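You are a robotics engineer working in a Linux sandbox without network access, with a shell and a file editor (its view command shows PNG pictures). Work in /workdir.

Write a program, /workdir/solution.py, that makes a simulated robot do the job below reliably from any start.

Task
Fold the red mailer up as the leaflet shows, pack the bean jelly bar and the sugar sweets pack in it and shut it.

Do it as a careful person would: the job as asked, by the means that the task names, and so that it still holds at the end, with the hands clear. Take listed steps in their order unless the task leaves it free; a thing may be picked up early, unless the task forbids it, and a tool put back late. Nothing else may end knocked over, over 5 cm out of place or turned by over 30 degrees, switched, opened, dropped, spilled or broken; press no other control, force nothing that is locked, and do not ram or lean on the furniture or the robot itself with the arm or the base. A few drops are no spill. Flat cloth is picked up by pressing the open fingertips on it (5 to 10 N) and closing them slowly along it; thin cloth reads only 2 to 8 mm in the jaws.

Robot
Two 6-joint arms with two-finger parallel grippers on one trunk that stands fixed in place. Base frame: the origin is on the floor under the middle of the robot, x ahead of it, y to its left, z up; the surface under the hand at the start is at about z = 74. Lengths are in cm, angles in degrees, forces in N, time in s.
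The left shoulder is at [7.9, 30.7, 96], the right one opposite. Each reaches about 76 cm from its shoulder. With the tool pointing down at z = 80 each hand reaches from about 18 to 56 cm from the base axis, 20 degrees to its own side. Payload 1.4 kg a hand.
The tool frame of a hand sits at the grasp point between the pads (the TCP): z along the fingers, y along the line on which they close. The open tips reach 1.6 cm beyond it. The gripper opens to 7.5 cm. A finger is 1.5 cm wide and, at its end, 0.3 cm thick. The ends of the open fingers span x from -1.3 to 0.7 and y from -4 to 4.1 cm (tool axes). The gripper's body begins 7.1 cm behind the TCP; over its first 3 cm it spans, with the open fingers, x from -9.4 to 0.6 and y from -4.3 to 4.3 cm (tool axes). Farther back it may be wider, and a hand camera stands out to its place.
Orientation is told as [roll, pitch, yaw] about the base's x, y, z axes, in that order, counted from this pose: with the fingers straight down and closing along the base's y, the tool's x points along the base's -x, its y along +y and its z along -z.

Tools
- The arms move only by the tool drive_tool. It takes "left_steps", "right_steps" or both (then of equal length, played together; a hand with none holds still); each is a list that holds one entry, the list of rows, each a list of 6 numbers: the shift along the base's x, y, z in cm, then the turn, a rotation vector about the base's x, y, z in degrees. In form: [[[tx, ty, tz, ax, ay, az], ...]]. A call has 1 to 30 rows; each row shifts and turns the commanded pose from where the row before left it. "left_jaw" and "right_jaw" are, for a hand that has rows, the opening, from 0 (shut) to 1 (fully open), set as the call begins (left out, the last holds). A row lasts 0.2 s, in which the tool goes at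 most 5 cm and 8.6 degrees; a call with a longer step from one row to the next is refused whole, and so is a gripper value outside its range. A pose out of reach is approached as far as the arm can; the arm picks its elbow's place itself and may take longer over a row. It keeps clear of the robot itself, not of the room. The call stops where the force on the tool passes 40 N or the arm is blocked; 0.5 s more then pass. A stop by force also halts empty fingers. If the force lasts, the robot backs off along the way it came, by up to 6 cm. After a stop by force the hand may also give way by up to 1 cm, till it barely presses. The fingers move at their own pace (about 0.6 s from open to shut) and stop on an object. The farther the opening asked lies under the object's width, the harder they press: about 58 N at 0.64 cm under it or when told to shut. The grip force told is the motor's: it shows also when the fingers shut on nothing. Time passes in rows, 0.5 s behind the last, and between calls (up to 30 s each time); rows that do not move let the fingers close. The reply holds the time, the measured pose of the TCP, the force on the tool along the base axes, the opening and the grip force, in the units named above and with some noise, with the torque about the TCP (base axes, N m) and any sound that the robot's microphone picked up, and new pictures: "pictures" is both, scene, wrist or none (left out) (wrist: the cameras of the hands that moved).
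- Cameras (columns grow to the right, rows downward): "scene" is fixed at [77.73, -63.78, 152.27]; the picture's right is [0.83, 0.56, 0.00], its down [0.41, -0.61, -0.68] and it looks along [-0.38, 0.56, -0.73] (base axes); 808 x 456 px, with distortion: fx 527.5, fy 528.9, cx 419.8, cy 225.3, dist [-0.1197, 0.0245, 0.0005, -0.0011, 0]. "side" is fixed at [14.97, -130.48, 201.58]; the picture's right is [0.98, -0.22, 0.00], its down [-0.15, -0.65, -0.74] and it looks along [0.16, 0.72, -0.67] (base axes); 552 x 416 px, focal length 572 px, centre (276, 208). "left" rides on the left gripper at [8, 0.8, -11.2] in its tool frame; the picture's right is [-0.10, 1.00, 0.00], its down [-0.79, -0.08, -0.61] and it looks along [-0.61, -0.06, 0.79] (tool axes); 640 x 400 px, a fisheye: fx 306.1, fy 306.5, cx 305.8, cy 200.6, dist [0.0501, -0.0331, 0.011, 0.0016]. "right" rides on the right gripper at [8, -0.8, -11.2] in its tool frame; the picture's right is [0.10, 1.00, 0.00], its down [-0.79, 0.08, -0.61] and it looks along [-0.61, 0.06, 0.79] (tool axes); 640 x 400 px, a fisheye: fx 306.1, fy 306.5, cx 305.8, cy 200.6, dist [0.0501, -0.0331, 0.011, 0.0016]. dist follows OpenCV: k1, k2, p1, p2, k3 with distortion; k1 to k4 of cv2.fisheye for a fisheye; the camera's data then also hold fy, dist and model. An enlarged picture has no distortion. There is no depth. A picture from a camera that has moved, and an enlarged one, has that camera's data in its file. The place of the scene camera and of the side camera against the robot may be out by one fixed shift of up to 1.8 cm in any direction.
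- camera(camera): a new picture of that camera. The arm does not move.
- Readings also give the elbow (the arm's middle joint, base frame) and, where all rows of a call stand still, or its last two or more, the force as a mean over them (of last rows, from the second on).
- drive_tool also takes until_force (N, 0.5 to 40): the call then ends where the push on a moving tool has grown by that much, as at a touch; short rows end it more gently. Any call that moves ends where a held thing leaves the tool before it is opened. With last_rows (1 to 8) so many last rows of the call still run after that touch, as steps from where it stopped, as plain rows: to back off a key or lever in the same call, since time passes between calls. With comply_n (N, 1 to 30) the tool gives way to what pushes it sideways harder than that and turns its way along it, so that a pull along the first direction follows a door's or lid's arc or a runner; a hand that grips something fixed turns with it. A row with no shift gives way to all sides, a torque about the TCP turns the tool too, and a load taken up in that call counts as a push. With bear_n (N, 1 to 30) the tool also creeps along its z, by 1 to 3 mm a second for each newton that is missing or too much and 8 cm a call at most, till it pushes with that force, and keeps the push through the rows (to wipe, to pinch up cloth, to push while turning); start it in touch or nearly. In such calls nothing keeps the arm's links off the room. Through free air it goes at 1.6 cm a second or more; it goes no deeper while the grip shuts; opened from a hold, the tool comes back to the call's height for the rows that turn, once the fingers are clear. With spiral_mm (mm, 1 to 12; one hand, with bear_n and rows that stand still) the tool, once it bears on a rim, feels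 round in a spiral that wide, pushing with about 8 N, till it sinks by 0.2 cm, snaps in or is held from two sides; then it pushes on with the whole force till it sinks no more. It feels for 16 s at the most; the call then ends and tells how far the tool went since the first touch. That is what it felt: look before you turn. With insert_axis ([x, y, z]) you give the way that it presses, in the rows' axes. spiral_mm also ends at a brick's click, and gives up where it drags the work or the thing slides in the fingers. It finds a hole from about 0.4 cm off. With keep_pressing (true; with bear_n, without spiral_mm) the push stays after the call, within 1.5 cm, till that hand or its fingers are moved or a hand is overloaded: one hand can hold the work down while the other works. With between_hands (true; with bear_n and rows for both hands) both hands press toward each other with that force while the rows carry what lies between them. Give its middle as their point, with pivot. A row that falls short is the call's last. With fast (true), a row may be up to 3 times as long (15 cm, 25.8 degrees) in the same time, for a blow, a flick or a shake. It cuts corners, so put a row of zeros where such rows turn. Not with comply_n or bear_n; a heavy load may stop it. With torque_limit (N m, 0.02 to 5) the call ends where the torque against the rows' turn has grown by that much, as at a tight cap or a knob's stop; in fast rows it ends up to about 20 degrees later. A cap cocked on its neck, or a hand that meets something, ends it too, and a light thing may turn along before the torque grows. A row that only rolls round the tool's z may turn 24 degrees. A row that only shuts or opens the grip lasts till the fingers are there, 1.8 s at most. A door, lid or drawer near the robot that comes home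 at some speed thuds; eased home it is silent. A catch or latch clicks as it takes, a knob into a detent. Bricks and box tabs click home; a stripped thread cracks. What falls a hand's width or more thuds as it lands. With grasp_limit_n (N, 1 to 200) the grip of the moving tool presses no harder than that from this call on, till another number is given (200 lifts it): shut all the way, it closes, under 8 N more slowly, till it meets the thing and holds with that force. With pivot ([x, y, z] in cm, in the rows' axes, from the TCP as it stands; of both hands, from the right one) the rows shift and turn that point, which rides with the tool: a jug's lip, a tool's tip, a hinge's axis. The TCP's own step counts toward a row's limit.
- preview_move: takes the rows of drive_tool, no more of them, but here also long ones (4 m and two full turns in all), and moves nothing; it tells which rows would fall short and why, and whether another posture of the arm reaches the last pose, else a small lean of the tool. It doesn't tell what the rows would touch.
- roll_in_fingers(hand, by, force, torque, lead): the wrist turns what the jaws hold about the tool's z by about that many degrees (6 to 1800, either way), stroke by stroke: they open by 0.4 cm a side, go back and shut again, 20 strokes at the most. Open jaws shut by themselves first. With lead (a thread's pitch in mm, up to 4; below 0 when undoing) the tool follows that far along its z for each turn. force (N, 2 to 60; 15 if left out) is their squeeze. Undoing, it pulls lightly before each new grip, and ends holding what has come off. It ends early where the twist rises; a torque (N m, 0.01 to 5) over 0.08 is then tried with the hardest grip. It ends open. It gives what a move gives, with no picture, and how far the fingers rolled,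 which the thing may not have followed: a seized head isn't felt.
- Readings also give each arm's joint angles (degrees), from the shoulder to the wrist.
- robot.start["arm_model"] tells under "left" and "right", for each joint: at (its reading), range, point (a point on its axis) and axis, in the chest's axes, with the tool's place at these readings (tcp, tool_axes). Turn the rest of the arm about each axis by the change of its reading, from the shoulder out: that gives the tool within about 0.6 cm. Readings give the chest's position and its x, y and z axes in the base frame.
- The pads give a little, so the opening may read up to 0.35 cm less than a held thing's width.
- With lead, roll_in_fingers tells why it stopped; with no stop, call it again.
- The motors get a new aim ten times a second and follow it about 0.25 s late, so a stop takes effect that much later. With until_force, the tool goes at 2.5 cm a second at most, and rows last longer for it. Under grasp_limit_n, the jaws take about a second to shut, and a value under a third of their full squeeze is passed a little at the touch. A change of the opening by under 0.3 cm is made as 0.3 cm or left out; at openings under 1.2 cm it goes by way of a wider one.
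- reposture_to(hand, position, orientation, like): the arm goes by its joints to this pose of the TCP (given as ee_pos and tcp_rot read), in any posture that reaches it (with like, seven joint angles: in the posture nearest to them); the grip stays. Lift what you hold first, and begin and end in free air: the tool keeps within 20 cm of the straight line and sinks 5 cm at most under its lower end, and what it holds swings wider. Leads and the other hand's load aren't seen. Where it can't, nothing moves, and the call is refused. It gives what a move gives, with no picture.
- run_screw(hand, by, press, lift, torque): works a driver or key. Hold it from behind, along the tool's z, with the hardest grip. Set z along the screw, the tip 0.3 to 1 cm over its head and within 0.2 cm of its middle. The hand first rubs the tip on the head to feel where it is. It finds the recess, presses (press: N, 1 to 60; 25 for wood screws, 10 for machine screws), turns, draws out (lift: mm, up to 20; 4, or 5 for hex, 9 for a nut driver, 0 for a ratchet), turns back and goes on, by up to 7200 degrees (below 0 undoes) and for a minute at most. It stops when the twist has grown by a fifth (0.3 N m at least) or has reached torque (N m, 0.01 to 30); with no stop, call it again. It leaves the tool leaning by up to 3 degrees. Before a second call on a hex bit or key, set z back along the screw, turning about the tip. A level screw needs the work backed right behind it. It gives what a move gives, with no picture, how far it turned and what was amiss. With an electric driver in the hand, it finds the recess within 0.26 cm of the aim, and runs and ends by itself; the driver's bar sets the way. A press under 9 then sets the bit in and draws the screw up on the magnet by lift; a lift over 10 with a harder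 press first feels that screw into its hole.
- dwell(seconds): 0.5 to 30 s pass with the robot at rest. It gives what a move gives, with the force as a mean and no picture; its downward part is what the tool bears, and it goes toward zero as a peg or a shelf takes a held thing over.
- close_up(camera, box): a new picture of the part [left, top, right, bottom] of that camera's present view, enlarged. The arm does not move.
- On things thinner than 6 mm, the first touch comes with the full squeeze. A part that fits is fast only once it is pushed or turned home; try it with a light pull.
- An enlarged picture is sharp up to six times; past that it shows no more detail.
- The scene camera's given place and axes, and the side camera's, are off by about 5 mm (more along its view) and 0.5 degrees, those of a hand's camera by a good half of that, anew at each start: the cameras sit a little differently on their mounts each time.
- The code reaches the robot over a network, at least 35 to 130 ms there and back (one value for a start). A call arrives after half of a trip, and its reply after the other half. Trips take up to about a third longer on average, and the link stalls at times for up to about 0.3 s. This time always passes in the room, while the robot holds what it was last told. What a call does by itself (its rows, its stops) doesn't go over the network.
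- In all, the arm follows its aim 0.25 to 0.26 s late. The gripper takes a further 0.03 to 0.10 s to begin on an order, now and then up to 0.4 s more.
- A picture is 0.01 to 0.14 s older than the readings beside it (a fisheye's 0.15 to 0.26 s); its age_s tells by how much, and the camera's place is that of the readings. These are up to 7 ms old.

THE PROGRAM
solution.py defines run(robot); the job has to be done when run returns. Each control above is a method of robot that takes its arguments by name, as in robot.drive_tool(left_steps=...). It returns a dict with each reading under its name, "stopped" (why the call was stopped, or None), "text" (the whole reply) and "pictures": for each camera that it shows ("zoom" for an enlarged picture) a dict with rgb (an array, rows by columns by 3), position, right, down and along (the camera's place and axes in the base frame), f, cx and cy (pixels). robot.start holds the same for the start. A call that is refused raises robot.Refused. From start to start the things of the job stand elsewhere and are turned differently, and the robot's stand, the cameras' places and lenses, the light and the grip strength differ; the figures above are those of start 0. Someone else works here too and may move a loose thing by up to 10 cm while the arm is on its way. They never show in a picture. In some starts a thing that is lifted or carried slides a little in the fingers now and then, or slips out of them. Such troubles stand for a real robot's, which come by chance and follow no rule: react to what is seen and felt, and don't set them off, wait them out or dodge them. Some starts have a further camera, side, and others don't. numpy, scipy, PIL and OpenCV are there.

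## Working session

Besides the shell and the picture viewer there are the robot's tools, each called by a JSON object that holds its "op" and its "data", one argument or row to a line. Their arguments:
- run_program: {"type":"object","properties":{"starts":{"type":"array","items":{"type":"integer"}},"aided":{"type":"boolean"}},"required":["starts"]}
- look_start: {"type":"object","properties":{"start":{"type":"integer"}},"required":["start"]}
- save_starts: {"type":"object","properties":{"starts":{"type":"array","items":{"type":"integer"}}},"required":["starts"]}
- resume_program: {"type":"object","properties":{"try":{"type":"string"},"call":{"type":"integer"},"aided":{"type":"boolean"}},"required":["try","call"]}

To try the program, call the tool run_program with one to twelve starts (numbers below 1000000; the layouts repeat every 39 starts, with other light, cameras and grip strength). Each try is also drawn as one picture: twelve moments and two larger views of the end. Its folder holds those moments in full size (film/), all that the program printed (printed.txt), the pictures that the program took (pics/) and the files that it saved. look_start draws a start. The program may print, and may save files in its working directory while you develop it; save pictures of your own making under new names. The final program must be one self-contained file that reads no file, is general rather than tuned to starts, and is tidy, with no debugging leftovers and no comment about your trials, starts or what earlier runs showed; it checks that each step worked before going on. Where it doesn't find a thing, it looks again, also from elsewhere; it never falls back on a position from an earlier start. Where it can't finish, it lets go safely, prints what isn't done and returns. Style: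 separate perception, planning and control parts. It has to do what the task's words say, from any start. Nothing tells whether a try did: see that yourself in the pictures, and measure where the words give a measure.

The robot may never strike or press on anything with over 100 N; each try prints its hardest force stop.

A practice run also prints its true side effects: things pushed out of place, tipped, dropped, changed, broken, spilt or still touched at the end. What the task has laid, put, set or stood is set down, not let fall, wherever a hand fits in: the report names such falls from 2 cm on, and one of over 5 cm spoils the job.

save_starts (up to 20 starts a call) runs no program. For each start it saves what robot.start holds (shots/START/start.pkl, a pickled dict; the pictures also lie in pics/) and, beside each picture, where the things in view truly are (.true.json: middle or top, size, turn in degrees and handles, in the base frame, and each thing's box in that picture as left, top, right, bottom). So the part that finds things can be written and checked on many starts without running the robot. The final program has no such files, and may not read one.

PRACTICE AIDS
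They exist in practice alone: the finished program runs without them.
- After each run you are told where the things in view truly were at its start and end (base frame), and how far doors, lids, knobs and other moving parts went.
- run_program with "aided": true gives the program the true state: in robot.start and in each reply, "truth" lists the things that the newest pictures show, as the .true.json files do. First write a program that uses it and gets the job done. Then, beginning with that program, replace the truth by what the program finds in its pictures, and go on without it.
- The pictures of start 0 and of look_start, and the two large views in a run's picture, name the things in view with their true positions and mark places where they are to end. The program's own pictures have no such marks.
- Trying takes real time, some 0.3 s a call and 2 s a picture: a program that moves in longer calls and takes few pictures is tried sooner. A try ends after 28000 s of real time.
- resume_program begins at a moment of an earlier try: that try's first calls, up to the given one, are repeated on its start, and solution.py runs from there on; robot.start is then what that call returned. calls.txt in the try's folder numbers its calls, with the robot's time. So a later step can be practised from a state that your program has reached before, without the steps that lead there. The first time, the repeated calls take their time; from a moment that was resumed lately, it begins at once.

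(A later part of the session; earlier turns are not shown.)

```bash
cd /workdir; cat dev/f_plan.py dev/g_hands.py
```

```text
# ----------------------------------------------------------------------------
# Planning: the hands' routes for each fold. They are written for the right
# hand in the mailer's frame and mirrored for the left one. Moments are in N cm.
# ----------------------------------------------------------------------------
TABLE = 74.0
WANTED_ROOM = 2.5
OPENING = 7.5
GRASP = vec(0.0, 0.0, 0.0)
BALL, BALL_RADIUS = vec(0.0, 0.0, 1.15), 0.45
NOTHING = (0.0, 0.0, 0.0)
FRONTWARD = (0.0, -1.0, 0.0)
SPRING_BACK = 21.0
CREASE_SET = (0.0, 20.0, 34.0, 100.0, 170.0), (0.0, 5.0, 14.0, 54.0, 90.0)
YIELD = {"front": 44.0, "back": 44.0, "lid": 40.0, "tuck": 38.0, "side": 22.0, "rim": 12.0, "wing": 25.0, "ear": 12.0}
OTHER = {"left": "right", "right": "left"}
TAG = {"left": "L", "right": "R"}


class Goal:
    """A true pose of the tool, and the force and moment that a point of the tool is to give there."""

    def __init__(self, pose, force=NOTHING, point=TIP, moment=NOTHING):
        self.pose, self.point = pose, point
        self.force, self.moment = np.asarray(force, float), np.asarray(moment, float)

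    def shifted(self, shift):
        return Goal(frame(None, shift) @ self.pose, point=self.point)

    def drawn_back(self, distance):
        return self.shifted(-distance * self.pose[:3, 2])

    def giving(self, force=NOTHING, moment=NOTHING, point=None):
        return Goal(self.pose, force, self.point if point is None else point, moment)


class Stage:
    """The frame of the mailer or of one of its panels, with x towards one hand's own side."""

    def __init__(self, pose, side):
        self.sign = -MIRROR[side]
        self.axes, self.origin = pose[:3, :3] * [self.sign, 1.0, 1.0], pose[:3, 3]

    def goal(self, place, along, camera, point=TIP, force=NOTHING):
        """The goal that brings a point of the tool to a place, with its fingers and its camera in given directions."""
        R = tool_axes(self.axes @ along, self.axes @ camera)
        point = point * [1.0, self.sign, 1.0]
        return Goal(frame(R, self.origin + self.axes @ place - R @ point), self.axes @ force, point)


def parked(side):
    m = MIRROR[side]
    return Goal(frame(rotvec(-20.0 * m * EZ) @ TOOL_DOWN, vec(30.0, 32.0 * m, 97.0)))


class Room:
    """What one arm has to keep clear of: the table, the mailer, other things, the trunk and the other arm."""

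    def __init__(self, estimate, side, gap, other, obstacles):
        self.side, self.gap, self.other, self.obstacles = side, gap, other, obstacles
        self.estimate, self.frames = estimate, estimate.frames()

    def at(self, tool):
        balls = robot_balls(self.side, tool, self.gap)
        return min(card_gap(balls, self.frames, PANELS), trunk_gap(balls), ball_gap(balls, self.other),
                   np.min(balls[:, 2] - balls[:, 3]) - TABLE, backward(self.side, tool)[1] / 2 + 1.0,
                   *(box_gap(balls, low, high) for low, high in self.obstacles))

    def shortfall(self, poses, worst):
        """By how much a way along joint paths comes nearer to things than is wanted, or than its ends are."""
        q = [backward(self.side, pose)[0] for pose in poses]
        path = [forward(self.side, a + (b - a) * s)[0] for a, b in zip(q, q[1:])
                for s in np.linspace(0, 1, 3 + int(np.abs(b - a).max() / 5))]
        ends = [(self.at(pose), pose[:3, 3]) for pose in (poses[0], poses[-1])]
        short = 0.0
        for tool in path:
            wanted = min(WANTED_ROOM, *(room + 0.25 * np.linalg.norm(tool[:3, 3] - p) for room, p in ends))
            short = max(short, wanted - self.at(tool))
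            if short >= worst:
                break
        return short

    def way(self, start, goal):
        random = np.random.default_rng(0)
        best, least = [], self.shortfall([start, goal.pose], np.inf)
        for attempt in range(150):
            if least < 0.2 + 0.005 * attempt:
                break
            shares = [random.uniform(0.2, 0.8)] if attempt % 3 == 0 else random.uniform((0, 0.6), (0.4, 1))
            vias = []
            for share in shares:
                via = blend(blend(start, goal.pose, share), parked(self.side).pose, random.uniform(0, 1) ** 2)
                shift = random.normal((0.0, MIRROR[self.side], 1.5), 1.0) * (1.5 + attempt / 40)
                vias.append(frame(None, shift) @ via)
            short = self.shortfall([start, *vias, goal.pose], least)
            if short < least:
                best, least = vias, short
        return [Goal(via) for via in best] + [goal]


def lid_down_pose(pose, angle):
    """The mailer's pose when its floor is turned up by an angle about the back crease."""
    back = PANELS["back"]
    return pose @ turn_about(back.point, -back.axis * angle)


def hold_on_back_wall(pose, side):
    return Stage(pose, side).goal((4.0, 12.0, CARD), (-0.8, -0.68, -1.0), (1.0, -0.14, 0.0))


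def hold_on_floor(pose, side):
    return Stage(pose, side).goal((4.15, -0.8, CARD), (-0.15, 0.42, -1.0), (-0.36, -0.93, 0.0))


class Flap:
    """A flap that is taken up by its free edge with the outer pad of the open hand."""

    def __init__(self, stage, hinge, outward, length, strength, camera):
        self.stage, self.hinge, self.outward, self.camera = stage, vec(*hinge), outward, camera
        self.length, self.load = length, strength / length

    def goal(self, angle, lean, depth=0.0, inward=0.0, upward=0.0, short=0.0):
        """The pad on the edge with its tip a depth below it, or the tip on the face once the flap is steep."""
        along = -sind(lean) * self.outward - cosd(lean) * EZ
        radial = cosd(angle) * self.outward + sind(angle) * EZ
        place = self.hinge + self.length * radial + depth * (along if angle + lean < 90 else -radial)
        pad = TIP + EY * OPENING / 2 * np.sign(np.cross(along, self.camera) @ self.outward)
        return self.stage.goal(place + short * self.outward, along, self.camera, pad,
                               upward * EZ - inward * self.outward)

    def bent(self, angle, rest):
        return self.load * np.clip((angle - rest) / SPRING_BACK, 0.0, 1.0) + 0.3

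    def pushed(self, angle, lean, depth, across, along):
        """A goal with forces across the flap and along it towards its crease."""
        return self.goal(angle, lean, depth, along * cosd(angle) + across * sind(angle),
                         across * cosd(angle) - along * sind(angle))

    def friction_lift(self, squeeze, top=36.0, lean=8.0):
        """Press on the table, slide against the flat edge and take it up, pushing along the card all the way."""
        route = [self.goal(0, lean, 0, 0, -6, 1.2), self.goal(0, lean, 0, 2, -6), self.goal(0, lean, 0, squeeze + 1, -5)]
        for a in np.linspace(0.0, top, 8):
            route.append(self.pushed(a, lean, 0, self.bent(a, 0.0), squeeze * np.interp(a, (30.0, 60.0), (1.0, 0.5))))
        return route

    def scoop(self, rest, top):
        """Set the tip under a raised edge and push the flap up to an angle."""
        depth = float(np.clip(self.length * sind(rest) - 0.2, 0.0, 1.8))

        def lean(a):
            return np.interp(a, (25.0, 70.0), (15.0, 45.0))
        route = [self.goal(rest, lean(rest), depth, short=3.0), self.goal(rest, lean(rest), depth)]
        for a in np.linspace(rest, top, 2 + int((top - rest) / 9))[1:]:
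            slope = max(lean(a), 90.0 - a) if a + lean(a) < 90 else 90.0 - a
            push = self.bent(a, rest) * self.length / (self.length - depth)
            route.append(self.goal(a, lean(a), np.interp(a, (35.0, 55.0), (depth, 1.8)), push * cosd(slope) + 1.0 * (a < 45),
                                   push * sind(slope)))
        return route


def floor_flap(pose, side):
    return Flap(Stage(pose, side), (2.6, HALF_DEPTH, 0.0), -EY, HALF_DEPTH + LID_Y, YIELD["back"], -EX)


def side_flap(pose, side):
    return Flap(Stage(pose, side), (HALF_WIDTH, -1.0, 0.0), EX, INNER_END - HALF_WIDTH, YIELD["side"], FRONTWARD)


def inner_flap(pose, side, rise=0.0):
    return Flap(Stage(pose, side), (RIM_X, -1.0, rise), EX, INNER_END - RIM_X, YIELD["side"], FRONTWARD)


def turn_over(pose, side, rest):
    """Take the raised inner wall right over the outer one. Pushing level bends the first of the two creases."""
    route = [inner_flap(pose, side).goal(rest, 8, 1.0, short=short) for short in (2.5, 0.0)]
    for a in np.linspace(rest, 172.0, 16)[1:]:
        flap = inner_flap(pose, side, np.interp(a, (rest, rest + 20.0, 90.0, 130.0), (0.0, 1.3, 1.3, 0.4)))
        depth = np.interp(a, (60.0, 110.0), (1.0, 2.6))
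        across = flap.bent(a, rest) * np.interp(a, (75.0, 110.0), (1.0, 1.5))
        along = min(7.0, across * np.tan(np.radians(max(95.0 - a, 0.0))))
        route.append(flap.pushed(a, np.interp(a, (60.0, 120.0), (8.0, 45.0)), depth, across, along))
    return route


def outer_flap(pose, side):
    return Flap(Stage(pose, side), (HALF_WIDTH, -1.0, 0.0), EX, 6.6, YIELD["side"], FRONTWARD)


def front_grip(frames, side):
    return Stage(frames["front"], side).goal((3.2, -10.9, CARD / 2), EY, EX, GRASP)


def front_swing(pose, side, floor, front, loaded=True):
    """The grip on the front wall, with the floor at an angle on the back crease and the front crease bent."""
    frames = panel_frames(lid_down_pose(pose, floor), {"front": front})
    goal = front_grip(frames, side)
    foot = apply(inverse(goal.pose) @ pose, PANELS["back"].point)
    bearing = YIELD["front"] / (2 * HALF_DEPTH * cosd(floor)) if loaded else 0.0
    return goal.giving(-bearing * EZ, point=foot)


def set_after(angle):
    """The angle that a crease springs back to from a bend."""
    return float(np.interp(angle, *CREASE_SET))


def strain(angle, rest):
    """The share of its yield moment that a crease gives at an angle."""
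    bend = max(float(np.interp(rest, *CREASE_SET[::-1])), rest + 20.0)
    return float(np.clip((angle - rest) / (bend - rest), 0.0, 1.0))


def seen_from(side, angles):
    """Hinge angles as the right hand's plans name them."""
    swap = {"L": "R", "R": "L"} if side == "left" else {}
    return {name[:-1] + swap.get(name[-1], name[-1]): angle for name, angle in angles.items()}


def attitude(keys, at):
    """Directions of the fingers and of the camera between keys of (value, lean in x, lean in y, camera's bearing)."""
    keys = np.array(keys, float)
    x, y, bearing = (np.interp(at, keys[:, 0], keys[:, k]) for k in (1, 2, 3))
    return vec(x, y, -1.0), vec(sind(bearing), -cosd(bearing), 0.0)


class Push:
    """The shut fingertips take a flap round its crease, pressing on a spot of its outer face."""

    def __init__(self, hinge, spot, strength, keys, touched=None):
        self.hinge, self.spot, self.keys, self.touched = hinge, vec(*spot, 0.0), keys, touched or hinge
        panel = PANELS[hinge]
        self.force = strength / np.linalg.norm(np.cross(self.spot - panel.point, panel.axis))

    def goal(self, pose, side, angles, angle, load=0.0):
        flap = panel_frames(np.eye(4), {**seen_from(side, angles), self.hinge: angle})[self.touched]
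        along, camera = attitude(self.keys, angle)
        overhang = np.tan(np.arcsin(np.clip(-unit(along) @ flap[:3, 2], 0.0, 0.7)))
        place = apply(flap, self.spot - (BALL_RADIUS + 2.3 * overhang) * EZ)
        return Stage(pose, side).goal(place, along, camera, BALL, load * self.force * flap[:3, 2])


EAR_PUSH = {
    "front": Push("front_earR", (14.9, -9.8), YIELD["ear"],
                  [(-15, -0.1, 0.35, -62), (70, -0.7, 0.31, -48), (156, -1.04, -0.05, -55)]),
    "back": Push("back_earR", (14.9, 9.8), YIELD["ear"],
                 [(-15, -0.9, -0.07, -33), (70, -1.0, 0.1, -62), (156, -1.0, 0.65, -80)])}


def ear_grip(pose, side, wall, angle, ear):
    """A grip on the upper corner of an ear, by which its wall is drawn upright."""
    back = 1.0 if wall == "back" else -1.0
    frames = panel_frames(np.eye(4), {wall: angle, wall + "_earR": ear})
    lean = (42.0 if wall == "back" else 17.0) - back * (92.0 - angle)
    place = apply(frames[wall + "_earR"], (15.2, 10.5 * back, CARD / 2))
    return Stage(pose, side).goal(place, (0.0, sind(lean), -cosd(lean)), FRONTWARD, vec(-0.3, 0.0, 0.6))


def side_frames(outer, bend):
    return panel_frames(np.eye(4), {"outerR": outer, "rimR": bend * 0.6, "innerR": bend * 0.4})


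def roll_over(pose, side, outer, bend, force=NOTHING):
    """The open hand's inner fingertip on the inner wall, which is bent over the top of the outer one."""
    lean = np.interp(outer + bend, (60.0, 130.0, 190.0), (45.0, 42.0, 30.0))
    place = apply(side_frames(outer, bend)["innerR"], (INNER_X + 4.5, -1.0, -0.45))
    return Stage(pose, side).goal(place, (-sind(lean), 0.3, -cosd(lean)), FRONTWARD,
                                  vec(0.0, OPENING / 2 + 0.15, 1.4), force)


def pinch(pose, side, outer, bend):
    """One fingertip on the inner wall and the other pad on the top of the outer wall: the goal and the opening."""
    frames = side_frames(outer, bend)
    tip = apply(frames["innerR"], (INNER_X + 4.3, -1.0, 0.0))
    lean = np.interp(bend, (104.0, 130.0), (26.0, 0.0))
    along, across = vec(-sind(lean), 0.0, -cosd(lean)), vec(cosd(lean), 0.0, -sind(lean))
    wall = apply(frames["outerR"], np.linspace((HALF_WIDTH, -1.0, 0.0), (RIM_X, -1.0, 0.0), 30)) - tip
    gap = float(np.max(wall[wall @ along < 0] @ across))
    along[1] = np.interp(bend, (110.0, 170.0), (0.3, 0.6))
    return Stage(pose, side).goal(tip + across * gap / 2, along, FRONTWARD, force=(-1.5, 0.0, -2.0)), gap


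# ----------------------------------------------------------------------------
# Control: moves to true poses, with a lead for the force to push with and for the joints' friction
# ----------------------------------------------------------------------------
JOINT_FRICTION = vec(0.2, 0.65, 0.3, 0.35, 0.35, 0.3)


class Hands:
    def __init__(self, robot, estimate):
        self.robot, self.estimate, self.reply = robot, estimate, robot.start
        self.sent, self.rest, self.lead, self.slip = {}, {}, {}, {}
        self.clicks = 0
        for side in SIDES:
            self.anchor(side)

    def anchor(self, side):
        self.sent[side] = read_pose(self.reply, side)
        self.rest[side] = backward(side, self.sent[side])[0]
        self.lead[side], self.slip[side] = np.zeros(6), np.zeros(6)

    def joints(self, side):
        return backward(side, read_pose(self.reply, side))[0]

    def pose(self, side):
        return self.estimate.tool(side, self.joints(side))

    def aim(self, side):
        return self.estimate.tool(side, self.rest[side])

    def gap(self, side):
        return self.reply[side + "_finger_gap"]

    def balls(self, side):
        return robot_balls(side, self.pose(side), self.gap(side))

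    def pushing(self, side, point=TIP):
        """The force that a point of the tool pushes with, reckoned from how far the joints trail their aim."""
        q = self.joints(side)
        trail = backward(side, self.sent[side])[0] - q - self.slip[side]
        per_newton = np.column_stack([joint_lead(side, q, axis, point) for axis in np.eye(3)])
        return np.linalg.lstsq(per_newton / JOINT_FRICTION[:, None], trail / JOINT_FRICTION, rcond=None)[0]

    def move(self, routes, step=1.0, jaws=None, by_joints=False, hold=0, **options):
        """Move each hand through its goals, all in step; returns why it was stopped, or None."""
        routes = {side: route if isinstance(route, list) else [route] for side, route in routes.items()}
        states = {side: [(self.rest[side], self.lead[side], self.slip[side])] for side in routes}
        for leg in zip(*routes.values()):
            ways = {side: self.way(side, states[side][-1], goal, by_joints) for side, goal in zip(routes, leg)}
            count = max(self.rows_needed(side, way, step) for side, way in ways.items())
            for side, way in ways.items():
                for k in range(count):
                    q, lead = way((k + 1) / count)
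                    before, _, slip = states[side][-1]
                    states[side].append((q, lead, np.clip(slip + 2.0 * (q - before), -JOINT_FRICTION, JOINT_FRICTION)))
        return self.send({side: rows[1:] + rows[-1:] * hold for side, rows in states.items()}, jaws or {}, options)

    def way(self, side, state, goal, by_joints):
        q0, lead0, _ = state
        q1 = self.estimate.joints_for(side, goal.pose)[0]
        lead1 = joint_lead(side, q1, goal.force, goal.point, goal.moment)
        start = self.estimate.tool(side, q0)

        def at(s):
            q = q0 + (q1 - q0) * s if by_joints else self.estimate.joints_for(side, blend(start, goal.pose, s))[0]
            return q, lead0 + (lead1 - lead0) * s
        return at

    @staticmethod
    def rows_needed(side, way, step):
        poses = [forward(side, sum(way(s)))[0] for s in np.linspace(0, 1, 7)]
        rows = np.array([row_between(a, b) for a, b in zip(poses, poses[1:])])
        turn = min(6.5, 4.0 * step)
        need = max(np.linalg.norm(rows[:, :3], axis=1).max() / step, np.linalg.norm(rows[:, 3:], axis=1).max() / turn)
        return max(1, int(np.ceil(6 * need - 0.01)))

    def send(self, states, jaws, options):
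        poses = {side: [forward(side, sum(state))[0] for state in rows] for side, rows in states.items()}
        total = len(next(iter(states.values())))
        for begin in range(0, total, 30):
            end = min(begin + 30, total)
            call = dict(options)
            for side in states:
                chain = [self.sent[side]] + poses[side][begin:end]
                call[side + "_steps"] = [[row_between(a, b).tolist() for a, b in zip(chain, chain[1:])]]
                if side in jaws:
                    call[side + "_jaw"] = float(np.clip(jaws[side] / OPENING, 0.0, 1.0))
                self.sent[side] = chain[-1]
                self.rest[side], self.lead[side], self.slip[side] = states[side][end - 1]
            self.reply = self.robot.drive_tool(**call)
            self.clicks += "click" in self.reply["text"]
            trouble = self.reply["stopped"] or ("out of reach" in self.reply["text"] and "out of reach")
            if trouble:
                for side in states:
                    self.anchor(side)
                return trouble
        return None

    def behind(self, side, goal):
        """The newtons that a push lacks, told by how far its point trails the goal."""
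        way, q = unit(goal.force), self.joints(side)
        eased = forward(side, q + joint_lead(side, q, way, goal.point))[0]
        give = way @ (apply(eased, goal.point) - apply(forward(side, q)[0], goal.point))
        return float(way @ (apply(goal.pose, goal.point) - apply(self.pose(side), goal.point)) / give)

    def push(self, side, route, spare, extra=0.0, step=1.0):
        """Push through goals one at a time, mending the planned force by up to some newtons as the card answers."""
        for goal in route:
            extra = float(np.clip(extra, -np.linalg.norm(goal.force), spare))
            trouble = self.move({side: goal.giving(goal.force + extra * unit(goal.force))}, step)
            if trouble:
                return None
            extra += 0.6 * self.behind(side, goal)
        return extra

    def travel(self, side, goal, gap=None, obstacles=()):
        """Go through free air to a goal, round whatever is in the way."""
        gap = self.gap(side) if gap is None else gap
        room = Room(self.estimate, side, max(gap, self.gap(side)), self.balls(OTHER[side]), obstacles)
        return self.move({side: room.way(self.aim(side), goal)}, step=4.0, by_joints=True, jaws={side: gap})

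    def wait(self, sides, rows=2, jaws=None, **options):
        states = {side: [(self.rest[side], self.lead[side], self.slip[side])] * rows for side in sides}
        return self.send(states, jaws or {}, options)

    def grip(self, side, opening, force=200):
        return self.wait([side], 3, {side: opening}, grasp_limit_n=force)

    def settle(self, *sides, tries=2):
        """Take out what friction or a load has left of the way."""
        for _ in range(tries):
            off = [side for side in sides
                   if np.linalg.norm(apply(self.pose(side), TIP) - apply(self.aim(side), TIP)) > 0.15]
            if not off:
                return
            for side in off:
                self.slip[side] = self.slip[side] + np.clip(self.rest[side] - self.joints(side), -1.0, 1.0)
            self.wait(off)


def row_between(a, b):
    return np.r_[b[:3, 3] - a[:3, 3], turn_of(b[:3, :3] @ a[:3, :3].T)]
```

```bash
cd /workdir; cat dev/t_dev.py dev/x9.py dev/x10.py dev/mk.sh dev/chk.py dev/mont.py
```

```text
# dev-only helpers
import pickle, os
LOG = open('log.txt', 'a')
def log(*a):
    def f(x):
        if isinstance(x, np.ndarray): return np.round(x, 2).tolist()
        if isinstance(x, (float, np.floating)): return round(float(x), 2)
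        if isinstance(x, dict): return ' '.join(f'{k}={f(v)}' for k, v in x.items())
        if isinstance(x, (list, tuple)): return [f(v) for v in x]
        return x
    print(*[f(x) for x in a], file=LOG, flush=True)
TRUE_NAMES = {'inner wall': 'inner', 'front ear': 'front_ear', 'back ear': 'back_ear', 'wall top': 'rim', 'outer wall': 'outer', 'front wall': 'front', 'back wall': 'back', 'lid': 'lid', 'lid wing': 'wing', 'tuck flap': 'tuck'}
def short(n):
    w = n.split()[2:]; tag = {'left': 'L', 'right': 'R'}.get(w[0], '')
    return TRUE_NAMES[' '.join(w[1:] if tag else w)] + tag
class Spy:
    """wraps the robot: counts calls, notes truth and stops"""
    def __init__(self, robot):
        self.r = robot; self.start = robot.start; self.Refused = robot.Refused; self.n = 0; self.T = {}; self.fresh = {}; self.note(robot.start); self.last = robot.start; self.meta = []
    def note(self, r):
        for t in r.get('truth', []) or []:
            if r.get('pictures') or t['name'] not in self.T: self.T[t['name']] = t; self.fresh[t['name']] = self.n
    def __getattr__(self, name):
        def call(**kw):
            r = getattr(self.r, name)(**kw); self.n += 1; self.note(r)
            if 'left_ee_pos' in r: self.last = r
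            for line in r.get('text', '').split('\n'):
                if line.strip() and not line.startswith(('t:', 'left_', 'right_', 'chest', 'truth')) and name not in ('camera', 'close_up', 'preview_move') and 'joints allow' not in line: log(f'  [{self.n}]', line[:220])
            for k, p in (r.get('pictures') or {}).items():
                self.meta.append(dict(n=self.n, key=k, camera=kw.get('camera', k), data={a: b for a, b in p.items() if a != 'rgb'}, reply={a: b for a, b in self.last.items() if a not in ('pictures', 'text', 'truth')}, truth=dict(self.T), fresh=dict(self.fresh)))
                pickle.dump(self.meta, open('meta.pkl', 'wb'))
            return r
        return call
def true_angles(T):
    return {short(n): t['now'] for n, t in T.items() if 'now' in t and n.startswith('red mailer')}
PIVOT_Y = {'back_ear': 9.86, 'front_ear': -9.86, 'wing': 19.35}
def true_pose(T, fresh=None, angles=None):
    F = panel_frames(np.eye(4), angles or true_angles(T)); A, B = [], []; newest = max(fresh.values()) if fresh else 0
    for n, t in T.items():
        if 'now' in t and (not fresh or fresh[n] == newest) and short(n)[:5] in ('front', 'back', 'outer'):
            p = PANELS[short(n)]; c = p.point + EY * PIVOT_Y.get(p.name[:-1], 0)
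            for d in (-5, 5): A.append(apply(F[p.name], c + d * p.axis)); B.append(vec(*t['pivot']) + d * vec(*t['axis']))
    if len(A) < 4: m = T['red mailer']; return flat_pose(*m['centre'][:2], 74.0, m['yaw'])
    A, B = np.array(A), np.array(B); R = Rotation.align_vectors(B - B.mean(0), A - A.mean(0))[0].as_matrix()
    P = frame(R, B.mean(0) - R @ A.mean(0))
    return flat_pose(P[0, 3], P[1, 3], 74.0, heading(R[:, 0])) if R[2, 2] > cosd(1.5) else P
def describe(P): return [P[0, 3], P[1, 3], P[2, 3], heading(P[:3, 0]) + 90, np.degrees(np.arccos(min(1, P[2, 2])))]

def facing(yaw=0, lean=0, lean_dir=0):
    return rotvec(-lean * vec(-sind(lean_dir), cosd(lean_dir), 0)) @ rotvec(EZ * yaw) @ TOOL_DOWN

class Dev:
    def __init__(self, robot, saved=None):
        self.robot = Spy(robot); self.est = Estimate(); self.hands = Hands(self.robot, self.est)
        if saved:
            S = pickle.load(open(saved, 'rb')); self.est.__dict__.update(S['est']); self.hands.__dict__.update(S['hands'])
            self.robot.T, self.robot.fresh, self.robot.n = S['T'], S['fresh'], S['n']; self.fixed = {c: Picture(p) for c, p in S['pics'].items()}; self.pics = S['pics']
            return
        self.est.pose = true_pose(self.robot.T); self.est.loosen(.05, .5)
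        self.pics = {c: p for c, p in robot.start['pictures'].items() if c in ('scene', 'side')}
        self.fixed = {c: Picture(p) for c, p in self.pics.items()}
        self.est.fit([View(c, robot.start['pictures'][c], robot.start) for c in self.fixed])
    def save(self, tag):
        self.hands.wait(SIDES, 1)
        pickle.dump(dict(est=self.est.__dict__, hands={k: v for k, v in self.hands.__dict__.items() if k not in ('robot', 'estimate', 'reply')}, T=self.robot.T, fresh=self.robot.fresh, n=self.robot.n, pics=self.pics), open(tag + '.pkl', 'wb'))
        log('SAVED', tag, 'call', self.robot.n)
    def view(self, c):
        return View(c, self.robot.camera(camera=c)['pictures'][c], self.hands.reply)
    def zoom(self, local, size, cam='scene'):
        pic = self.fixed[cam]; centre = apply(self.est.pose, local)
        u = pic.project(centre); w = size * pic.focal[0] / np.linalg.norm(pic.pose[:3, 3] - centre); h = w * pic.height / pic.width
        b = [max(0, u[0] - w / 2), max(0, u[1] - h / 2), min(pic.width, u[0] + w / 2), min(pic.height, u[1] + h / 2)]
        return View(cam, self.robot.close_up(camera=cam, box=[int(v) for v in b])['pictures']['zoom'], self.hands.reply)
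    def rep(self, tag, cam=None, local=(0, 2, 7), size=62):
        self.zoom(local, size, cam or self.cam)
        if getattr(self.robot.r, 'fake', 0) is True: return
        R = self.robot; first = R.n
        for more in ('side', 'left', 'right', None):
            new = {n: t for n, t in R.T.items() if R.fresh[n] >= first}
            stale = [k for k in self.watch if k not in true_angles(new)]
            if not stale or not more: break
            if more in self.fixed or more in SIDES: R.camera(camera=more)
        self.est.angles.update(true_angles(new))
        if sum(short(n)[:5] in ('front', 'back', 'outer') for n, t in new.items() if 'now' in t) > 1 or 'red mailer' in new: self.est.pose = true_pose(new, None, self.est.angles)
        if stale: tag += f' (unseen {stale})'
        log(f'[{R.n}] {tag}:', np.round(describe(self.est.pose), 1), {k: v for k, v in self.est.angles.items() if abs(v - getattr(self, 'told', {}).get(k, 0)) > 1.4})
        self.told = {k: v if abs(v - getattr(self, 'told', {}).get(k, 0)) > 1.4 else getattr(self, 'told', {}).get(k, 0) for k, v in self.est.angles.items()}
    cam = 'scene'; watch = ('front', 'back')
    def where(self, side, point=TIP, M=None):
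        M = self.est.pose if M is None else M
        return apply(inverse(M), apply(self.hands.pose(side), point)), self.hands.pushing(side, point) @ M[:3, :3]
    def park(self, *sides):
        for s in sides: self.hands.travel(s, parked(s))
    def calibrate(self):
        self.park(*SIDES)
        for s in SIDES:
            m = MIRROR[s]
            for p, yaw, lean, ld in (((28, 14, 90), -30, 0, 0), ((35, 8, 87), -100, 20, -90), ((42, 10, 88), -75, 35, -10), ((38, 2, 86), 20, 30, -60), ((30, 5, 85), 30, 10, 60), ((30, 20, 86), -40, 25, -120)):
                G = frame(facing(yaw * m, lean, ld * m), vec(p[0], p[1] * m, p[2]))
                self.hands.move({s: Goal(G)}, step=4, by_joints=True, hold=2)
                self.est.fit([self.view(s)])
            self.park(s)
    def approach(self, side, goal, gap, way=None):
        """come in from above and outside, and stop just short of a goal"""
        way = way or [goal.shifted([0, 0, 9]), goal.shifted([0, 0, .7])]
        self.hands.travel(side, way[0], gap)
        self.hands.move({side: way[1:]}, step=2, hold=1); self.hands.settle(side)
    def press(self, side, goal, force=22):
        self.approach(side, goal, 0.0, [goal.drawn_back(4).shifted(.7 * EZ), goal.shifted(.7 * EZ)])
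        self.hands.move({side: [goal, goal.giving(-force * EZ)]}, step=.8, hold=1)
    def leave(self, side, *shifts):
        g = Goal(self.hands.aim(side)); route = [g, g.shifted(.7 * EZ)]
        for s in shifts or (-4 * g.pose[:3, 2],): route.append(route[-1].shifted(s))
        self.hands.move({side: route}, step=2); self.park(side)
    def drag(self, target):
        h = self.hands
        for _ in range(4):
            P = self.est.pose; turn = wrap(heading(target[:3, 0]) - heading(P[:3, 0])); shift = target[:3, 3] - P[:3, 3]
            if abs(turn) < 5 and np.linalg.norm(shift) < 1.5: return
            turn = np.clip(turn + np.clip(2 * turn, -7, 7), -60, 60)
            def spots(u): return {s: P[:3, 3] + u * shift + 11.3 * MIRROR[s] * (rotvec(EZ * turn * (u - .5)) @ EY) + CARD * EZ for s in SIDES}
            def goals(u, down, pull):
                return {s: Stage(flat_pose(*spots(u)[s], -90), s).goal(NOTHING, (-.3, .1, -1), (.8, -.6, 0)).giving(pull * unit(spots(u + .01)[s] - spots(u)[s]) - down * EZ) for s in SIDES}
            G = goals(0, 0, 0)
            h.move({s: G[s].shifted([0, 0, 8]) for s in SIDES}, step=4, by_joints=True, jaws=dict.fromkeys(SIDES, 0.0))
            h.move({s: G[s].shifted([0, 0, .7]) for s in SIDES}, step=2, hold=1); h.settle(*SIDES)
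            legs = [G, goals(0, 5, 0)] + [goals(u, 5, 2.4) for u in np.linspace(0, 1, 7)]
            h.move({s: [g[s] for g in legs] for s in SIDES}, step=1.2, hold=2)
            if 0: log('  lag', [(apply(h.aim(s), TIP) - apply(h.pose(s), TIP)) for s in SIDES], [h.pushing(s) for s in SIDES])
            h.move({s: [Goal(h.pose(s), -5 * EZ), Goal(h.pose(s)), Goal(h.pose(s)).shifted([0, 0, 8])] for s in SIDES}, step=2)
            self.est.pose = flat_pose(*(P[:3, 3] + shift), heading(P[:3, 0]) + turn); self.rep('dragged')
    def fold(self, push, s, top, wait=3, steps=(), spare=3):
        h, est = self.hands, self.est; M = est.pose; name = seen_from(s, {push.hinge: 0}).popitem()[0]; A = dict(est.angles); rest = A[name]
        G = push.goal(M, s, A, rest - 15); self.watch = (name,)
        self.approach(s, G, 0.0, [G.drawn_back(6), G])
        a0 = rest; e = 0
        for t in (*steps, top):
            route = [push.goal(M, s, A, a, .02 + .8 * strain(a, rest)) for a in np.linspace(a0, t, 2 + int((t - a0) / 18))]
            e = h.push(s, route + route[-1:], spare, e)
            if e is None: log('STOP'); e = 0
            est.angles[name] = a0 = t; self.rep(f'{name} at {t}'); log('    ', self.where(s, BALL, M), e)
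        end = max(set_after(top), rest + 8)
        h.move({s: [push.goal(M, s, A, a, .6 * strain(a, end)) for a in np.linspace(top, end - 20, 7)[1:]]}, step=1.5, hold=1); est.angles[name] = end
        h.move({s: Goal(h.aim(s)).drawn_back(6)}, step=2); self.rep(f'{name} free')
def edge_angle(est, s, hinge):
    edge = apply(panel_frames(np.eye(4), seen_from(s, est.angles))['innerR'], (INNER_END, 0, 0)); return heading([edge[0] - hinge, edge[2]])
def crease_roll(d, s):
    h, est = d.hands, d.est; T = TAG[s]; d.watch = ('outer' + T, 'rim' + T, 'inner' + T); M = est.pose
    flap = side_flap(M, s)
    for squeeze in (8, 9):
        route = flap.friction_lift(squeeze)
        d.approach(s, route[0], 7.5)
        h.move({s: route[:3]}, step=.5, hold=1)
        h.move({s: route[3:]}, step=.6, hold=1); d.rep('lifted'); log('    ', d.where(s, route[-1].point, M))
        h.move({s: [flap.goal(26, 8, 0, 4, 0), flap.goal(16, 8, 0, short=2)]}, step=1, hold=1); est.angles['rim' + T] = 22; d.rep('free')
        rest = edge_angle(est, s, RIM_X)
        if rest > 12: break
        h.move({s: route[0].shifted([0, 0, 8])}, step=1)
    else: return False
    route = turn_over(M, s, rest); flap = inner_flap(M, s)
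    h.move({s: route[0]}, step=1.5)
    for part in (route[1:6], route[6:9], route[9:13], route[13:]):
        h.move({s: part}, step=1.0, hold=2); d.rep('turn'); log('    ', d.where(s, route[-1].point, M))
    h.move({s: [flap.pushed(a, 45, 2.6, 6 * strain(a, 95), 0) for a in (160, 140, 120, 100, 85)] + [flap.goal(85, 45, 2.6).drawn_back(3)]}, step=1.5); d.rep('free')
    return True
def lift_roll(d, s):
    h, est = d.hands, d.est; T = TAG[s]; M = est.pose; flap = outer_flap(M, s)
    route = flap.friction_lift(6.5, 48, 25)
    h.move({s: [route[0].shifted(4 * EZ).drawn_back(1), route[0].shifted(.7 * EZ)]}, step=2, hold=1); h.settle(s)
    h.move({s: route[:3]}, step=.5, hold=1); h.move({s: route[3:]}, step=.6, hold=1); d.rep('lifted'); log('    ', d.where(s, route[-1].point, M))
    h.move({s: [flap.goal(34, 25, 0, 3, 0), flap.goal(22, 25, 0, short=2)]}, step=1, hold=1); d.rep('free')
def close_side(d, s):
    h, est = d.hands, d.est; T = TAG[s]; M = est.pose; flap = outer_flap(M, s); Z = dict(local=(0, 0, 5), size=45)
    route = flap.scoop(est.angles['outer' + T], 80)
    h.move({s: route[0]}, step=1.5); h.move({s: route[1:]}, step=1.0, hold=2); d.rep('raised', **Z); log('    ', d.where(s, route[-1].point, M))
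    for outer, bend in ((80, 104), (82, 120), (84, 136), (86, 148), (88, 160), (90, 172), (90, 182)):
        G, gap = pinch(M, s, outer, bend)
        h.move({s: G}, jaws={s: gap + .4 * (bend < 110)}, step=1, hold=1, grasp_limit_n=25); d.rep(f'pinch {outer} {bend} {gap:.1f}', **Z); log('    ', h.gap(s), d.where(s, TIP, M))
    h.grip(s, 0, 58); d.rep('hard', **Z); log('    ', h.gap(s))
    d.save('squeezed' + T)
    h.grip(s, 3); h.move({s: Goal(h.aim(s)).drawn_back(7)}, step=1.5); d.park(s); d.rep('free', **Z)
def draw_up(d, s, wall):
    h, est = d.hands, d.est; M = est.pose; name = wall + '_ear' + TAG[s]; a0, e0 = est.angles[wall], est.angles[name]; d.watch = (wall, name)
    G = ear_grip(M, s, wall, a0, e0); d.approach(s, G, 3.0, [G.drawn_back(5), G]); h.grip(s, 0, 15); log('gap', h.gap(s))
    way = M[:3, 1] * (1 if wall == 'front' else -1)
    h.move({s: [ear_grip(M, s, wall, a0 + (92 - a0) * u, e0 + (90 - e0) * u).giving(3.5 * u * (way - .7 * EZ)) for u in (.3, .6, 1)]}, step=.6, hold=2); d.rep('drawn', local=(0, 0, 5), size=45); log('    ', d.where(s, vec(-.3, 0, .6), M))
    G = ear_grip(M, s, wall, 80, 86); h.move({s: G}, step=.6); h.grip(s, 3); h.move({s: G.drawn_back(5)}, step=1.5); d.rep('free')
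def run(robot):
    d = Dev(robot, '/workdir/runs/028_start0/ears.pkl')
    d.press('left', hold_on_floor(d.est.pose, 'left')); d.rep('held')
    draw_up(d, 'right', 'front'); draw_up(d, 'right', 'back'); d.park('right'); d.save('nudged')
    if crease_roll(d, 'right'): lift_roll(d, 'right'); d.save('creased'); close_side(d, 'right')
Z = dict(local=(0, 0, 5), size=45)
def back_fold(d, cx=35):
    h, est = d.hands, d.est; s = 'right'
    d.drag(flat_pose(cx, -11, 74, -55)); d.park(*SIDES)
    M = est.pose
    d.press('left', hold_on_back_wall(M, 'left')); d.rep('held'); M = est.pose
    flap = floor_flap(M, s)
    def predict(a): est.pose = lid_down_pose(M, a); est.angles['back'] = a
    for squeeze in (6.5, 8):
        route = flap.friction_lift(squeeze)
        d.approach(s, route[0], 7.5)
        h.move({s: route[:3]}, step=.5, hold=1)
        h.move({s: route[3:]}, step=.6, hold=1)
        h.move({s: [flap.goal(26, 8, 0, 4, 0), flap.goal(16, 8, 0, short=2)]}, step=1, hold=1); predict(7); d.rep('free')
        if est.angles['back'] > 3: break
        h.move({s: route[0].shifted([0, 0, 8])}, step=1)
    else: return False
    route = flap.scoop(est.angles['back'], 120)
    h.move({s: route[0]}, step=1.5); h.move({s: route[1:]}, step=1.0, hold=2)
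    def steep(a, share, load=1.):
        n = vec(0, sind(a), cosd(a)); radial = vec(0, -cosd(a), sind(a)); F = 2.5 * load * (n - share * radial)
        return flap.goal(a, 42, 1.8, F[1], F[2])
    h.move({s: steep(120, 1)}, hold=2); predict(120); d.rep('120')
    g = Goal(h.aim('left')); h.move({'left': [g, g.shifted([0, 0, .6])]}, step=1, hold=1)
    d.leave('left', M[:3, :3] @ vec(-5, 5, 2))
    h.move({s: [steep(a, np.tan(np.radians(165 - a))) for a in (128, 136, 144, 150)]}, step=1.2, hold=4); predict(140); d.rep('deep')
    for _ in range(3): d.robot.dwell(seconds=30)
    d.rep('deep')
    h.move({s: [steep(a, min(1, np.tan(np.radians(165 - a))), strain(a, 92)) for a in np.arange(140, 75, -10)]}, step=1.5, hold=1); predict(90)
    d.leave(s, M[:3, :3] @ vec(0, -2, 5)); d.rep('free'); d.save('up'); return True
def front_fold(d):
    h, est = d.hands, d.est; s = 'right'
    a0 = describe(est.pose)[4]; M = lid_down_pose(est.pose, -a0); M = flat_pose(M[0, 3], M[1, 3], 74, heading(M[:3, 0])); log('floor', a0, describe(M))
    G = front_grip(est.frames(), s)
    d.approach(s, G, 4.5, [G.drawn_back(5), G]); h.grip(s, 0, 58)
    N = flat_pose(36, 0, 74, -145); K = flat_pose(39, 0, 74, -90); M = frame(None, vec(-2, 0, 0)) @ M
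    route = [front_swing(frame(None, .4 * EZ) @ M, s, a, 0, False) for a in (80, 66, 52)] + [front_swing(M, s, 52 * (1 - u), 80 * u + 10) for u in (.1, .25, .5, .75, 1)]
    route += [front_swing(blend(M, N, u), s, 0, 90) for u in (.25, .5, .75, 1)]
    h.move({s: route}, step=1.3, hold=1); est.pose = N; est.angles['front'] = 90; est.angles['back'] = 61
    h.move({s: [front_swing(N, s, -1, a) for a in (105, 120, 132, 143)] + [front_swing(N, s, -1, 151).giving(-12 * EZ)]}, step=1.2, hold=3); est.angles['front'] = 138; d.rep('deep')
    for _ in range(2): d.robot.dwell(seconds=30)
    d.rep('deep')
    route = [front_swing(N, s, 0, a).giving(-3.3 * strain(a, 85) * EZ) for a in (125, 110, 95, 90)] + [front_swing(blend(N, K, u), s, 0, 90).giving(-.5 * EZ) for u in (.25, .5, .75, 1)] + [front_swing(K, s, 0, 88, False)]
    h.move({s: route}, step=1.5, hold=2); est.pose = K; est.angles['front'] = 85
    h.grip(s, 3); h.move({s: Goal(h.aim(s)).drawn_back(5)}, step=2); d.park(s); d.rep('walls'); d.save('walls')
def ears(d, s):
    for wall in ('front', 'back'):
        d.watch = (wall, wall + '_ear' + TAG[s]); d.rep('before'); d.fold(EAR_PUSH[wall], s, 158)
def edge_angle(est, s, hinge):
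    edge = apply(panel_frames(np.eye(4), seen_from(s, est.angles))['innerR'], (INNER_END, 0, 0)); return heading([edge[0] - hinge, edge[2]])
def side_up(d, s):
    h, est = d.hands, d.est; T = TAG[s]; d.watch = ('outer' + T, 'rim' + T, 'inner' + T); M = est.pose
    flap = side_flap(M, s)
    for squeeze in (7, 8):
        route = flap.friction_lift(squeeze, 30)
        d.approach(s, route[0], 7.5)
        h.move({s: route[:3]}, step=.5, hold=1)
        h.move({s: route[3:]}, step=.6, hold=1); d.rep('lifted'); log('    ', d.where(s, route[-1].point, M))
        h.move({s: [flap.goal(22, 8, 0, 3, 0), flap.goal(14, 8, 0, short=2)]}, step=1, hold=1); est.angles['rim' + T] = 15; d.rep('free')
        rest = edge_angle(est, s, HALF_WIDTH)
        if rest > 4: break
        h.move({s: route[0].shifted([0, 0, 8])}, step=1)
    else: return False
    route = flap.scoop(rest, 85)
    h.move({s: route[0]}, step=1.5); h.move({s: route[1:]}, step=1.0, hold=2); d.rep('scooped')
    h.move({s: [flap.goal(a, 45, 1.8) for a in (70, 55, 45, 35)] + [flap.goal(35, 45, 1.8).drawn_back(6)]}, step=1.5); est.angles['outer' + T] = 38; d.rep('free')
    return True
def draw_up(d, s, wall, keep=False):
    h, est = d.hands, d.est; M = est.pose; name = wall + '_ear' + TAG[s]; a0, e0 = est.angles[wall], est.angles[name]; d.watch = (wall, name)
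    G = ear_grip(M, s, wall, a0, e0); d.approach(s, G, 3.0, [G.drawn_back(5), G]); h.grip(s, 0, 30); log('gap', h.gap(s))
    way = M[:3, 1] * (1 if wall == 'front' else -1)
    route = [ear_grip(M, s, wall, a0 + (92 - a0) * u, e0 + (90 - e0) * u).giving(1.5 * u * (way - .7 * EZ)) for u in (.3, .6, 1)]
    h.move({s: route + [route[-1].giving(way - 14 * EZ)] * keep}, step=.6, hold=2); d.rep('drawn', **Z); log('    ', d.where(s, vec(-.3, 0, .6), M))
    if keep: return
    G = ear_grip(M, s, wall, 87, 86); h.move({s: G}, step=.6); h.grip(s, 3); h.move({s: G.drawn_back(5)}, step=1.5); d.rep('free')
def roll(d, s):
    h, est = d.hands, d.est; T = TAG[s]; M = est.pose; a0 = est.angles['outer' + T]; d.watch = ('outer' + T, 'rim' + T, 'inner' + T)
    b0 = est.angles['rim' + T] + est.angles['inner' + T]; G = roll_over(M, s, a0 - 12, b0); d.approach(s, G, 7.5, [G.drawn_back(4), G])
    for arc in (((a0, b0, (0, 0, 0)), (60, b0 + 8, (-1.2, 0, 0)), (72, b0 + 18, (-1.5, 0, -.6)), (75, max(48, b0 + 25), (-1.1, 0, -2))), ((74, 62, (-.8, 0, -2.4)), (73, 76, (-.6, 0, -2.4))), ((72, 90, (-.5, 0, -2.4)), (72, 104, (-.5, 0, -2.4)))):
        route = [roll_over(M, s, *a) for a in arc]; h.move({s: route}, step=.8, hold=1); d.rep(f'roll {arc[-1][:2]}', **Z); log('    ', d.where(s, route[-1].point, M))
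    if est.angles['rim' + T] + est.angles['inner' + T] < 90: return
    d.save('rolled' + T)
    for outer, bend in ((76, 112), (79, 124), (82, 136), (85, 148), (88, 160), (90, 172), (90, 182)):
        G, gap = pinch(M, s, outer, bend)
        h.move({s: G}, jaws={s: gap}, step=1, hold=1, grasp_limit_n=25); d.rep(f'pinch {outer} {bend} {gap:.1f}', **Z); log('    ', h.gap(s), d.where(s, TIP, M))
        if est.angles['rim' + T] + est.angles['inner' + T] < bend - 30: return
    h.grip(s, 0, 58); d.rep('hard', **Z); log('    ', h.gap(s))
    d.save('squeezed' + T)
    h.grip(s, 4); h.move({s: Goal(h.aim(s)).drawn_back(7)}, step=1.5); d.park(s); d.rep('free', **Z)
def run(robot):
    d = Dev(robot, '/workdir/runs/019_start0/flat.pkl'); back_fold(d); front_fold(d)
    d.press('right', hold_on_floor(d.est.pose, 'right')); ears(d, 'left'); d.park('left'); d.leave('right')
    d.press('left', hold_on_floor(d.est.pose, 'left')); ears(d, 'right'); d.save('ears')
    draw_up(d, 'right', 'front'); side_up(d, 'right'); d.park('right'); d.leave('left'); d.save('side')
    draw_up(d, 'left', 'back', True); d.save('upright'); roll(d, 'right')
#!/bin/bash
cd /workdir/dev; cat a_base.py b_kin.py c_model.py d_shape.py e_track.py f_plan.py g_hands.py t_dev.py "$@" > ../solution.py; python3 -m py_compile ../solution.py
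exec(open('/workdir/dev/lib.py').read())
for _f in ['f_plan','g_hands']: exec(compile(open(f'/workdir/dev/{_f}.py').read(),_f,'exec'))
from scipy.optimize import minimize
NF=len(FINGER_BALLS)
def mpose(x,y,h): return flat_pose(x,y,74,h-90)
def measure(tools,frames,touch={},grip={}):
    """tools: side->(pose,gap); touch: side->panels that tips may touch; grip: side->panels between the fingers"""
    out={};B={}
    for s,(T,g) in tools.items():
        b=B[s]=robot_balls(s,T,g);k=s[0]
        out[k+'slack']=(backward(s,T)[1]/8,'')
        out[k+'trunk']=(trunk_gap(b)-1.5,'')
        tips=np.zeros(len(b),bool);tips[[0,1,2,NF,NF+1,NF+2]]=True
        fing=np.zeros(len(b),bool);fing[:2*NF]=True
        depth=np.ones(len(b));depth[:2*NF]=np.tile(np.clip((1.6-FINGER_BALLS[:,2])/8,.3,1),2)
        out[k+'table']=(np.min(((b[:,2]-b[:,3]-74)/depth)[~tips]),'')
        best=(99,'')
        for n in PANELS:
            use=~fing if n in grip.get(s,()) else ~tips if n in touch.get(s,()) else np.ones(len(b),bool)
            local=apply(inverse(frames[n]),b[use,:3])
            d=(np.hypot(np.maximum(beyond_panel(n,local),0),local[:,2]-CARD/2)-b[use,3]-CARD/2)/depth[use]
            if d.min()<best[0]: best=(d.min(),f'{n}:{np.flatnonzero(use)[d.argmin()]}')
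        out[k+'card']=best
    if len(B)==2: out['hands']=(ball_gap(B['left'],B['right'])/2,'')
    return out
def worst(ms):
    return {k:min(((m[k][0],m[k][1],i) for i,m in enumerate(ms) if k in m)) for k in {k for m in ms for k in m}}
def show(tag,ms):
    w=worst(ms);print(tag,' '.join(f'{k}={v[0]:.1f}'+(f'({v[1]}@{v[2]})' if v[0]<2 else '') for k,v in sorted(w.items()) if v[0]<6))
def score(ms):
    v=np.array([x[0] for m in ms for x in m.values()]);return -np.log(np.sum(np.exp(-2.5*np.minimum(v,8))))/2.5
def opt(f,x0,scale,n=300):
    x0=np.array(x0,float);scale=np.array(scale,float)
    r=minimize(lambda u:-score(f(x0+u*scale))+.01*u@u,np.zeros(len(x0)),method='Nelder-Mead',options=dict(maxfev=n,initial_simplex=np.vstack([np.zeros(len(x0)),np.eye(len(x0))])))
    x=x0+r.x*scale;print('opt',x,round(-r.fun,2));return x
def rolled(along,roll): return vec(sind(roll),-cosd(roll),0)
import sys,glob
from PIL import Image,ImageDraw
# mont.py run pattern cols width [from to]
R=sys.argv[1]
if R=='last': R=sorted(glob.glob('/workdir/runs/*'))[-1]
fs=sorted(glob.glob(f'{R}/{sys.argv[2]}'));c=int(sys.argv[3]);w=int(sys.argv[4])
if len(sys.argv)>5: fs=fs[int(sys.argv[5]):int(sys.argv[6])]
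ims=[Image.open(f).convert('RGB') for f in fs];h=max(int(i.height*w/i.width) for i in ims)
M=Image.new('RGB',(c*w,h*((len(ims)+c-1)//c)))
for k,(f,i) in enumerate(zip(fs,ims)):
    i=i.resize((w,int(i.height*w/i.width)),Image.LANCZOS);d=ImageDraw.Draw(i);n=f.split('/')[-1][:-4];d.rectangle((0,0,7*len(n)+4,13),fill='black');d.text((2,1),n,fill='yellow');M.paste(i,((k%c)*w,(k//c)*h))
M.save('/workdir/tmp/a.png')
```

```bash
cd /workdir; cat runs/036_start0/log.txt | cut -c1-260; ls runs/036_start0/pics | tr '\n' ' '
```

```text
[64] dragged: [34.2, -10.5, 74.0, 30.7, 0.0] 
[72] held: [34.2, -10.5, 74.0, 30.8, 0.0] 
[78] free: [34.3, -10.5, 75.0, 30.9, 7.8] back=7.6
[83] 120: [42.9, -5.4, 80.0, 30.9, 121.0] front=2.7 back=120.7
[88] deep: [45.7, -3.6, 79.0, 30.9, 160.1] back=137.8 lid=22.0 back_earR=-3.7
[92] deep: [45.8, -3.6, 79.0, 31.0, 161.2] 
[99] free (unseen ['back']): [39.1, -7.7, 80.7, 31.2, 80.4] back=90 back_earR=0.0
SAVED up call 100
floor 80.39 [34.46, -10.54, 74.0, 31.21, 0.0]
[108] deep: [35.5, -1.0, 74.0, -58.4, 0.0] front=147.0 back=43.0 lid=7.8 front_earR=-20.8 front_earL=-20.8
[111] deep: [35.5, -0.9, 74.0, -59.0, 0.0] front=152.0 back=35.4 front_earR=-43.9 front_earL=-43.9
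[119] walls (unseen ['front', 'back']): [38.8, -0.6, 73.9, -0.8, 1.9] front=85 front_earR=-23.2 front_earL=-23.2
SAVED walls call 120
[126] before: [38.7, -0.6, 74.0, -0.9, 0.0] front=89.3 back=47.6
[144] front_earL at 158: [38.7, -0.6, 74.0, -0.9, 0.0] front=80.5 front_earL=155.1
     [[-6.46, -4.49, 3.3], [1.68, -0.04, -0.65]] -0.63
[147] front_earL free: [38.7, -0.6, 74.0, -0.9, 0.0] front_earL=81.9
[148] before: [38.7, -0.6, 74.0, -0.9, 0.0] 
[164] back_earL at 158: [39.2, -0.9, 74.0, -3.4, 0.0] back=87.3 back_earL=8.1 wingL=9.0
     [[-9.34, 10.47, 4.37], [10.07, 1.28, -4.84]] -7.46
[167] back_earL free: [38.8, -0.8, 74.0, -1.3, 0.0] back=65.6 wingL=1.4
[176] before: [38.8, -0.8, 74.0, -1.3, 0.0] lid=2.8
[193] front_earR at 158: [38.8, -0.8, 74.0, -1.2, 0.0] front=79.1 front_earR=163.9
     [[6.78, -5.15, 3.5], [-2.5, -0.16, -0.93]] -0.92
[196] front_earR free: [38.8, -0.8, 74.0, -1.2, 0.0] front_earR=87.6
[197] before: [38.8, -0.8, 74.0, -1.2, 0.0] 
[213] back_earR at 158: [38.8, -0.8, 74.0, -1.2, 0.0] back=53.3 back_earR=152.8
     [[6.81, 6.26, 4.13], [-1.64, 1.24, -1.02]] -1.62
[216] back_earR free: [38.8, -0.8, 74.0, -1.2, 0.0] back_earR=81.1
SAVED ears call 217
gap 0.24
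[224] drawn: [38.8, -0.8, 74.0, -1.2, 0.0] front=91.9 front_earR=90.0
     [[10.65, -1.83, 3.72], [-0.05, 1.36, 0.01]]
[228] free: [38.8, -0.8, 74.0, -1.3, 0.0] front=87.6 front_earR=87.6
[234] lifted: [38.8, -0.8, 74.0, -1.3, 0.0] outerR=9.5 rimR=33.1 innerR=14.6
     [[20.84, -1.14, 6.44], [-4.42, 0.34, -1.33]]
[236] free: [38.8, -0.8, 74.0, -1.3, 0.0] outerR=0.0 rimR=12.5 innerR=0.5
[239] scooped: [38.8, -0.8, 74.0, -1.3, 0.0] outerR=73.9 rimR=24.2 innerR=7.2
[241] free: [38.8, -0.8, 74.0, -1.3, 0.0] outerR=34.5 rimR=13.5 innerR=1.4
SAVED side call 245
gap 0.0
[253] drawn: [38.7, -2.3, 74.0, 3.0, 0.0] back=54.7 back_earL=3.8
     [[-12.0, -1.01, 1.39], [-0.3, -0.62, -8.17]]
SAVED upright call 254
[260] roll (75, 48): [38.7, -2.3, 74.0, 3.2, 0.0] front_earR=89.2 back_earR=87.8 outerR=85.6 rimR=18.6 innerR=3.5
     [[10.7, -0.9, 10.48], [-2.6, 0.61, -1.7]]
[262] roll (73, 76): [38.7, -2.3, 74.0, 3.2, 0.0] back_earR=96.2 outerR=90.4 rimR=29.1 innerR=8.6
     [[9.35, -0.91, 9.42], [-4.03, 1.07, -4.08]]
[264] roll (72, 104): [38.7, -2.3, 74.0, 3.3, 0.0] front_earR=101.6 back_earR=107.9 rimR=53.6 innerR=12.9
     [[8.31, -0.89, 8.2], [-5.99, 1.64, -8.53]]
081_zoom.json 081_zoom.png 091_zoom.json 091_zoom.png 100_zoom.json 100_zoom.png 106_zoom.json 106_zoom.png 113_zoom.json 113_zoom.png 120_zoom.json 120_zoom.png 124_zoom.json 124_zoom.png 125_side.json 125_side.png 126_left.json 126_left.png 127_right.json 127_right.png 138_zoom.json 138_zoom.png 143_zoom.json 143_zoom.png 148_zoom.json 148_zoom.png 149_side.json 149_side.png 150_left.json 150_left.png 151_right.json 151_right.png 159_zoom.json 159_zoom.png 178_zoom.json 178_zoom.png 181_zoom.json 181_zoom.png 182_zoom.json 182_zoom.png 198_zoom.json 198_zoom.png 202_zoom.json 202_zoom.png 211_zoom.json 211_zoom.png 229_zoom.json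 229_zoom.png 232_zoom.json 232_zoom.png 233_zoom.json 233_zoom.png 250_zoom.json 250_zoom.png 253_zoom.json 253_zoom.png 262_zoom.json 262_zoom.png 266_zoom.json 266_zoom.png 272_zoom.json 272_zoom.png 274_zoom.json 274_zoom.png 278_zoom.json 278_zoom.png 280_zoom.json 280_zoom.png 293_zoom.json 293_zoom.png 300_zoom.json 300_zoom.png 302_zoom.json 302_zoom.png 304_zoom.json 304_zoom.png 
```

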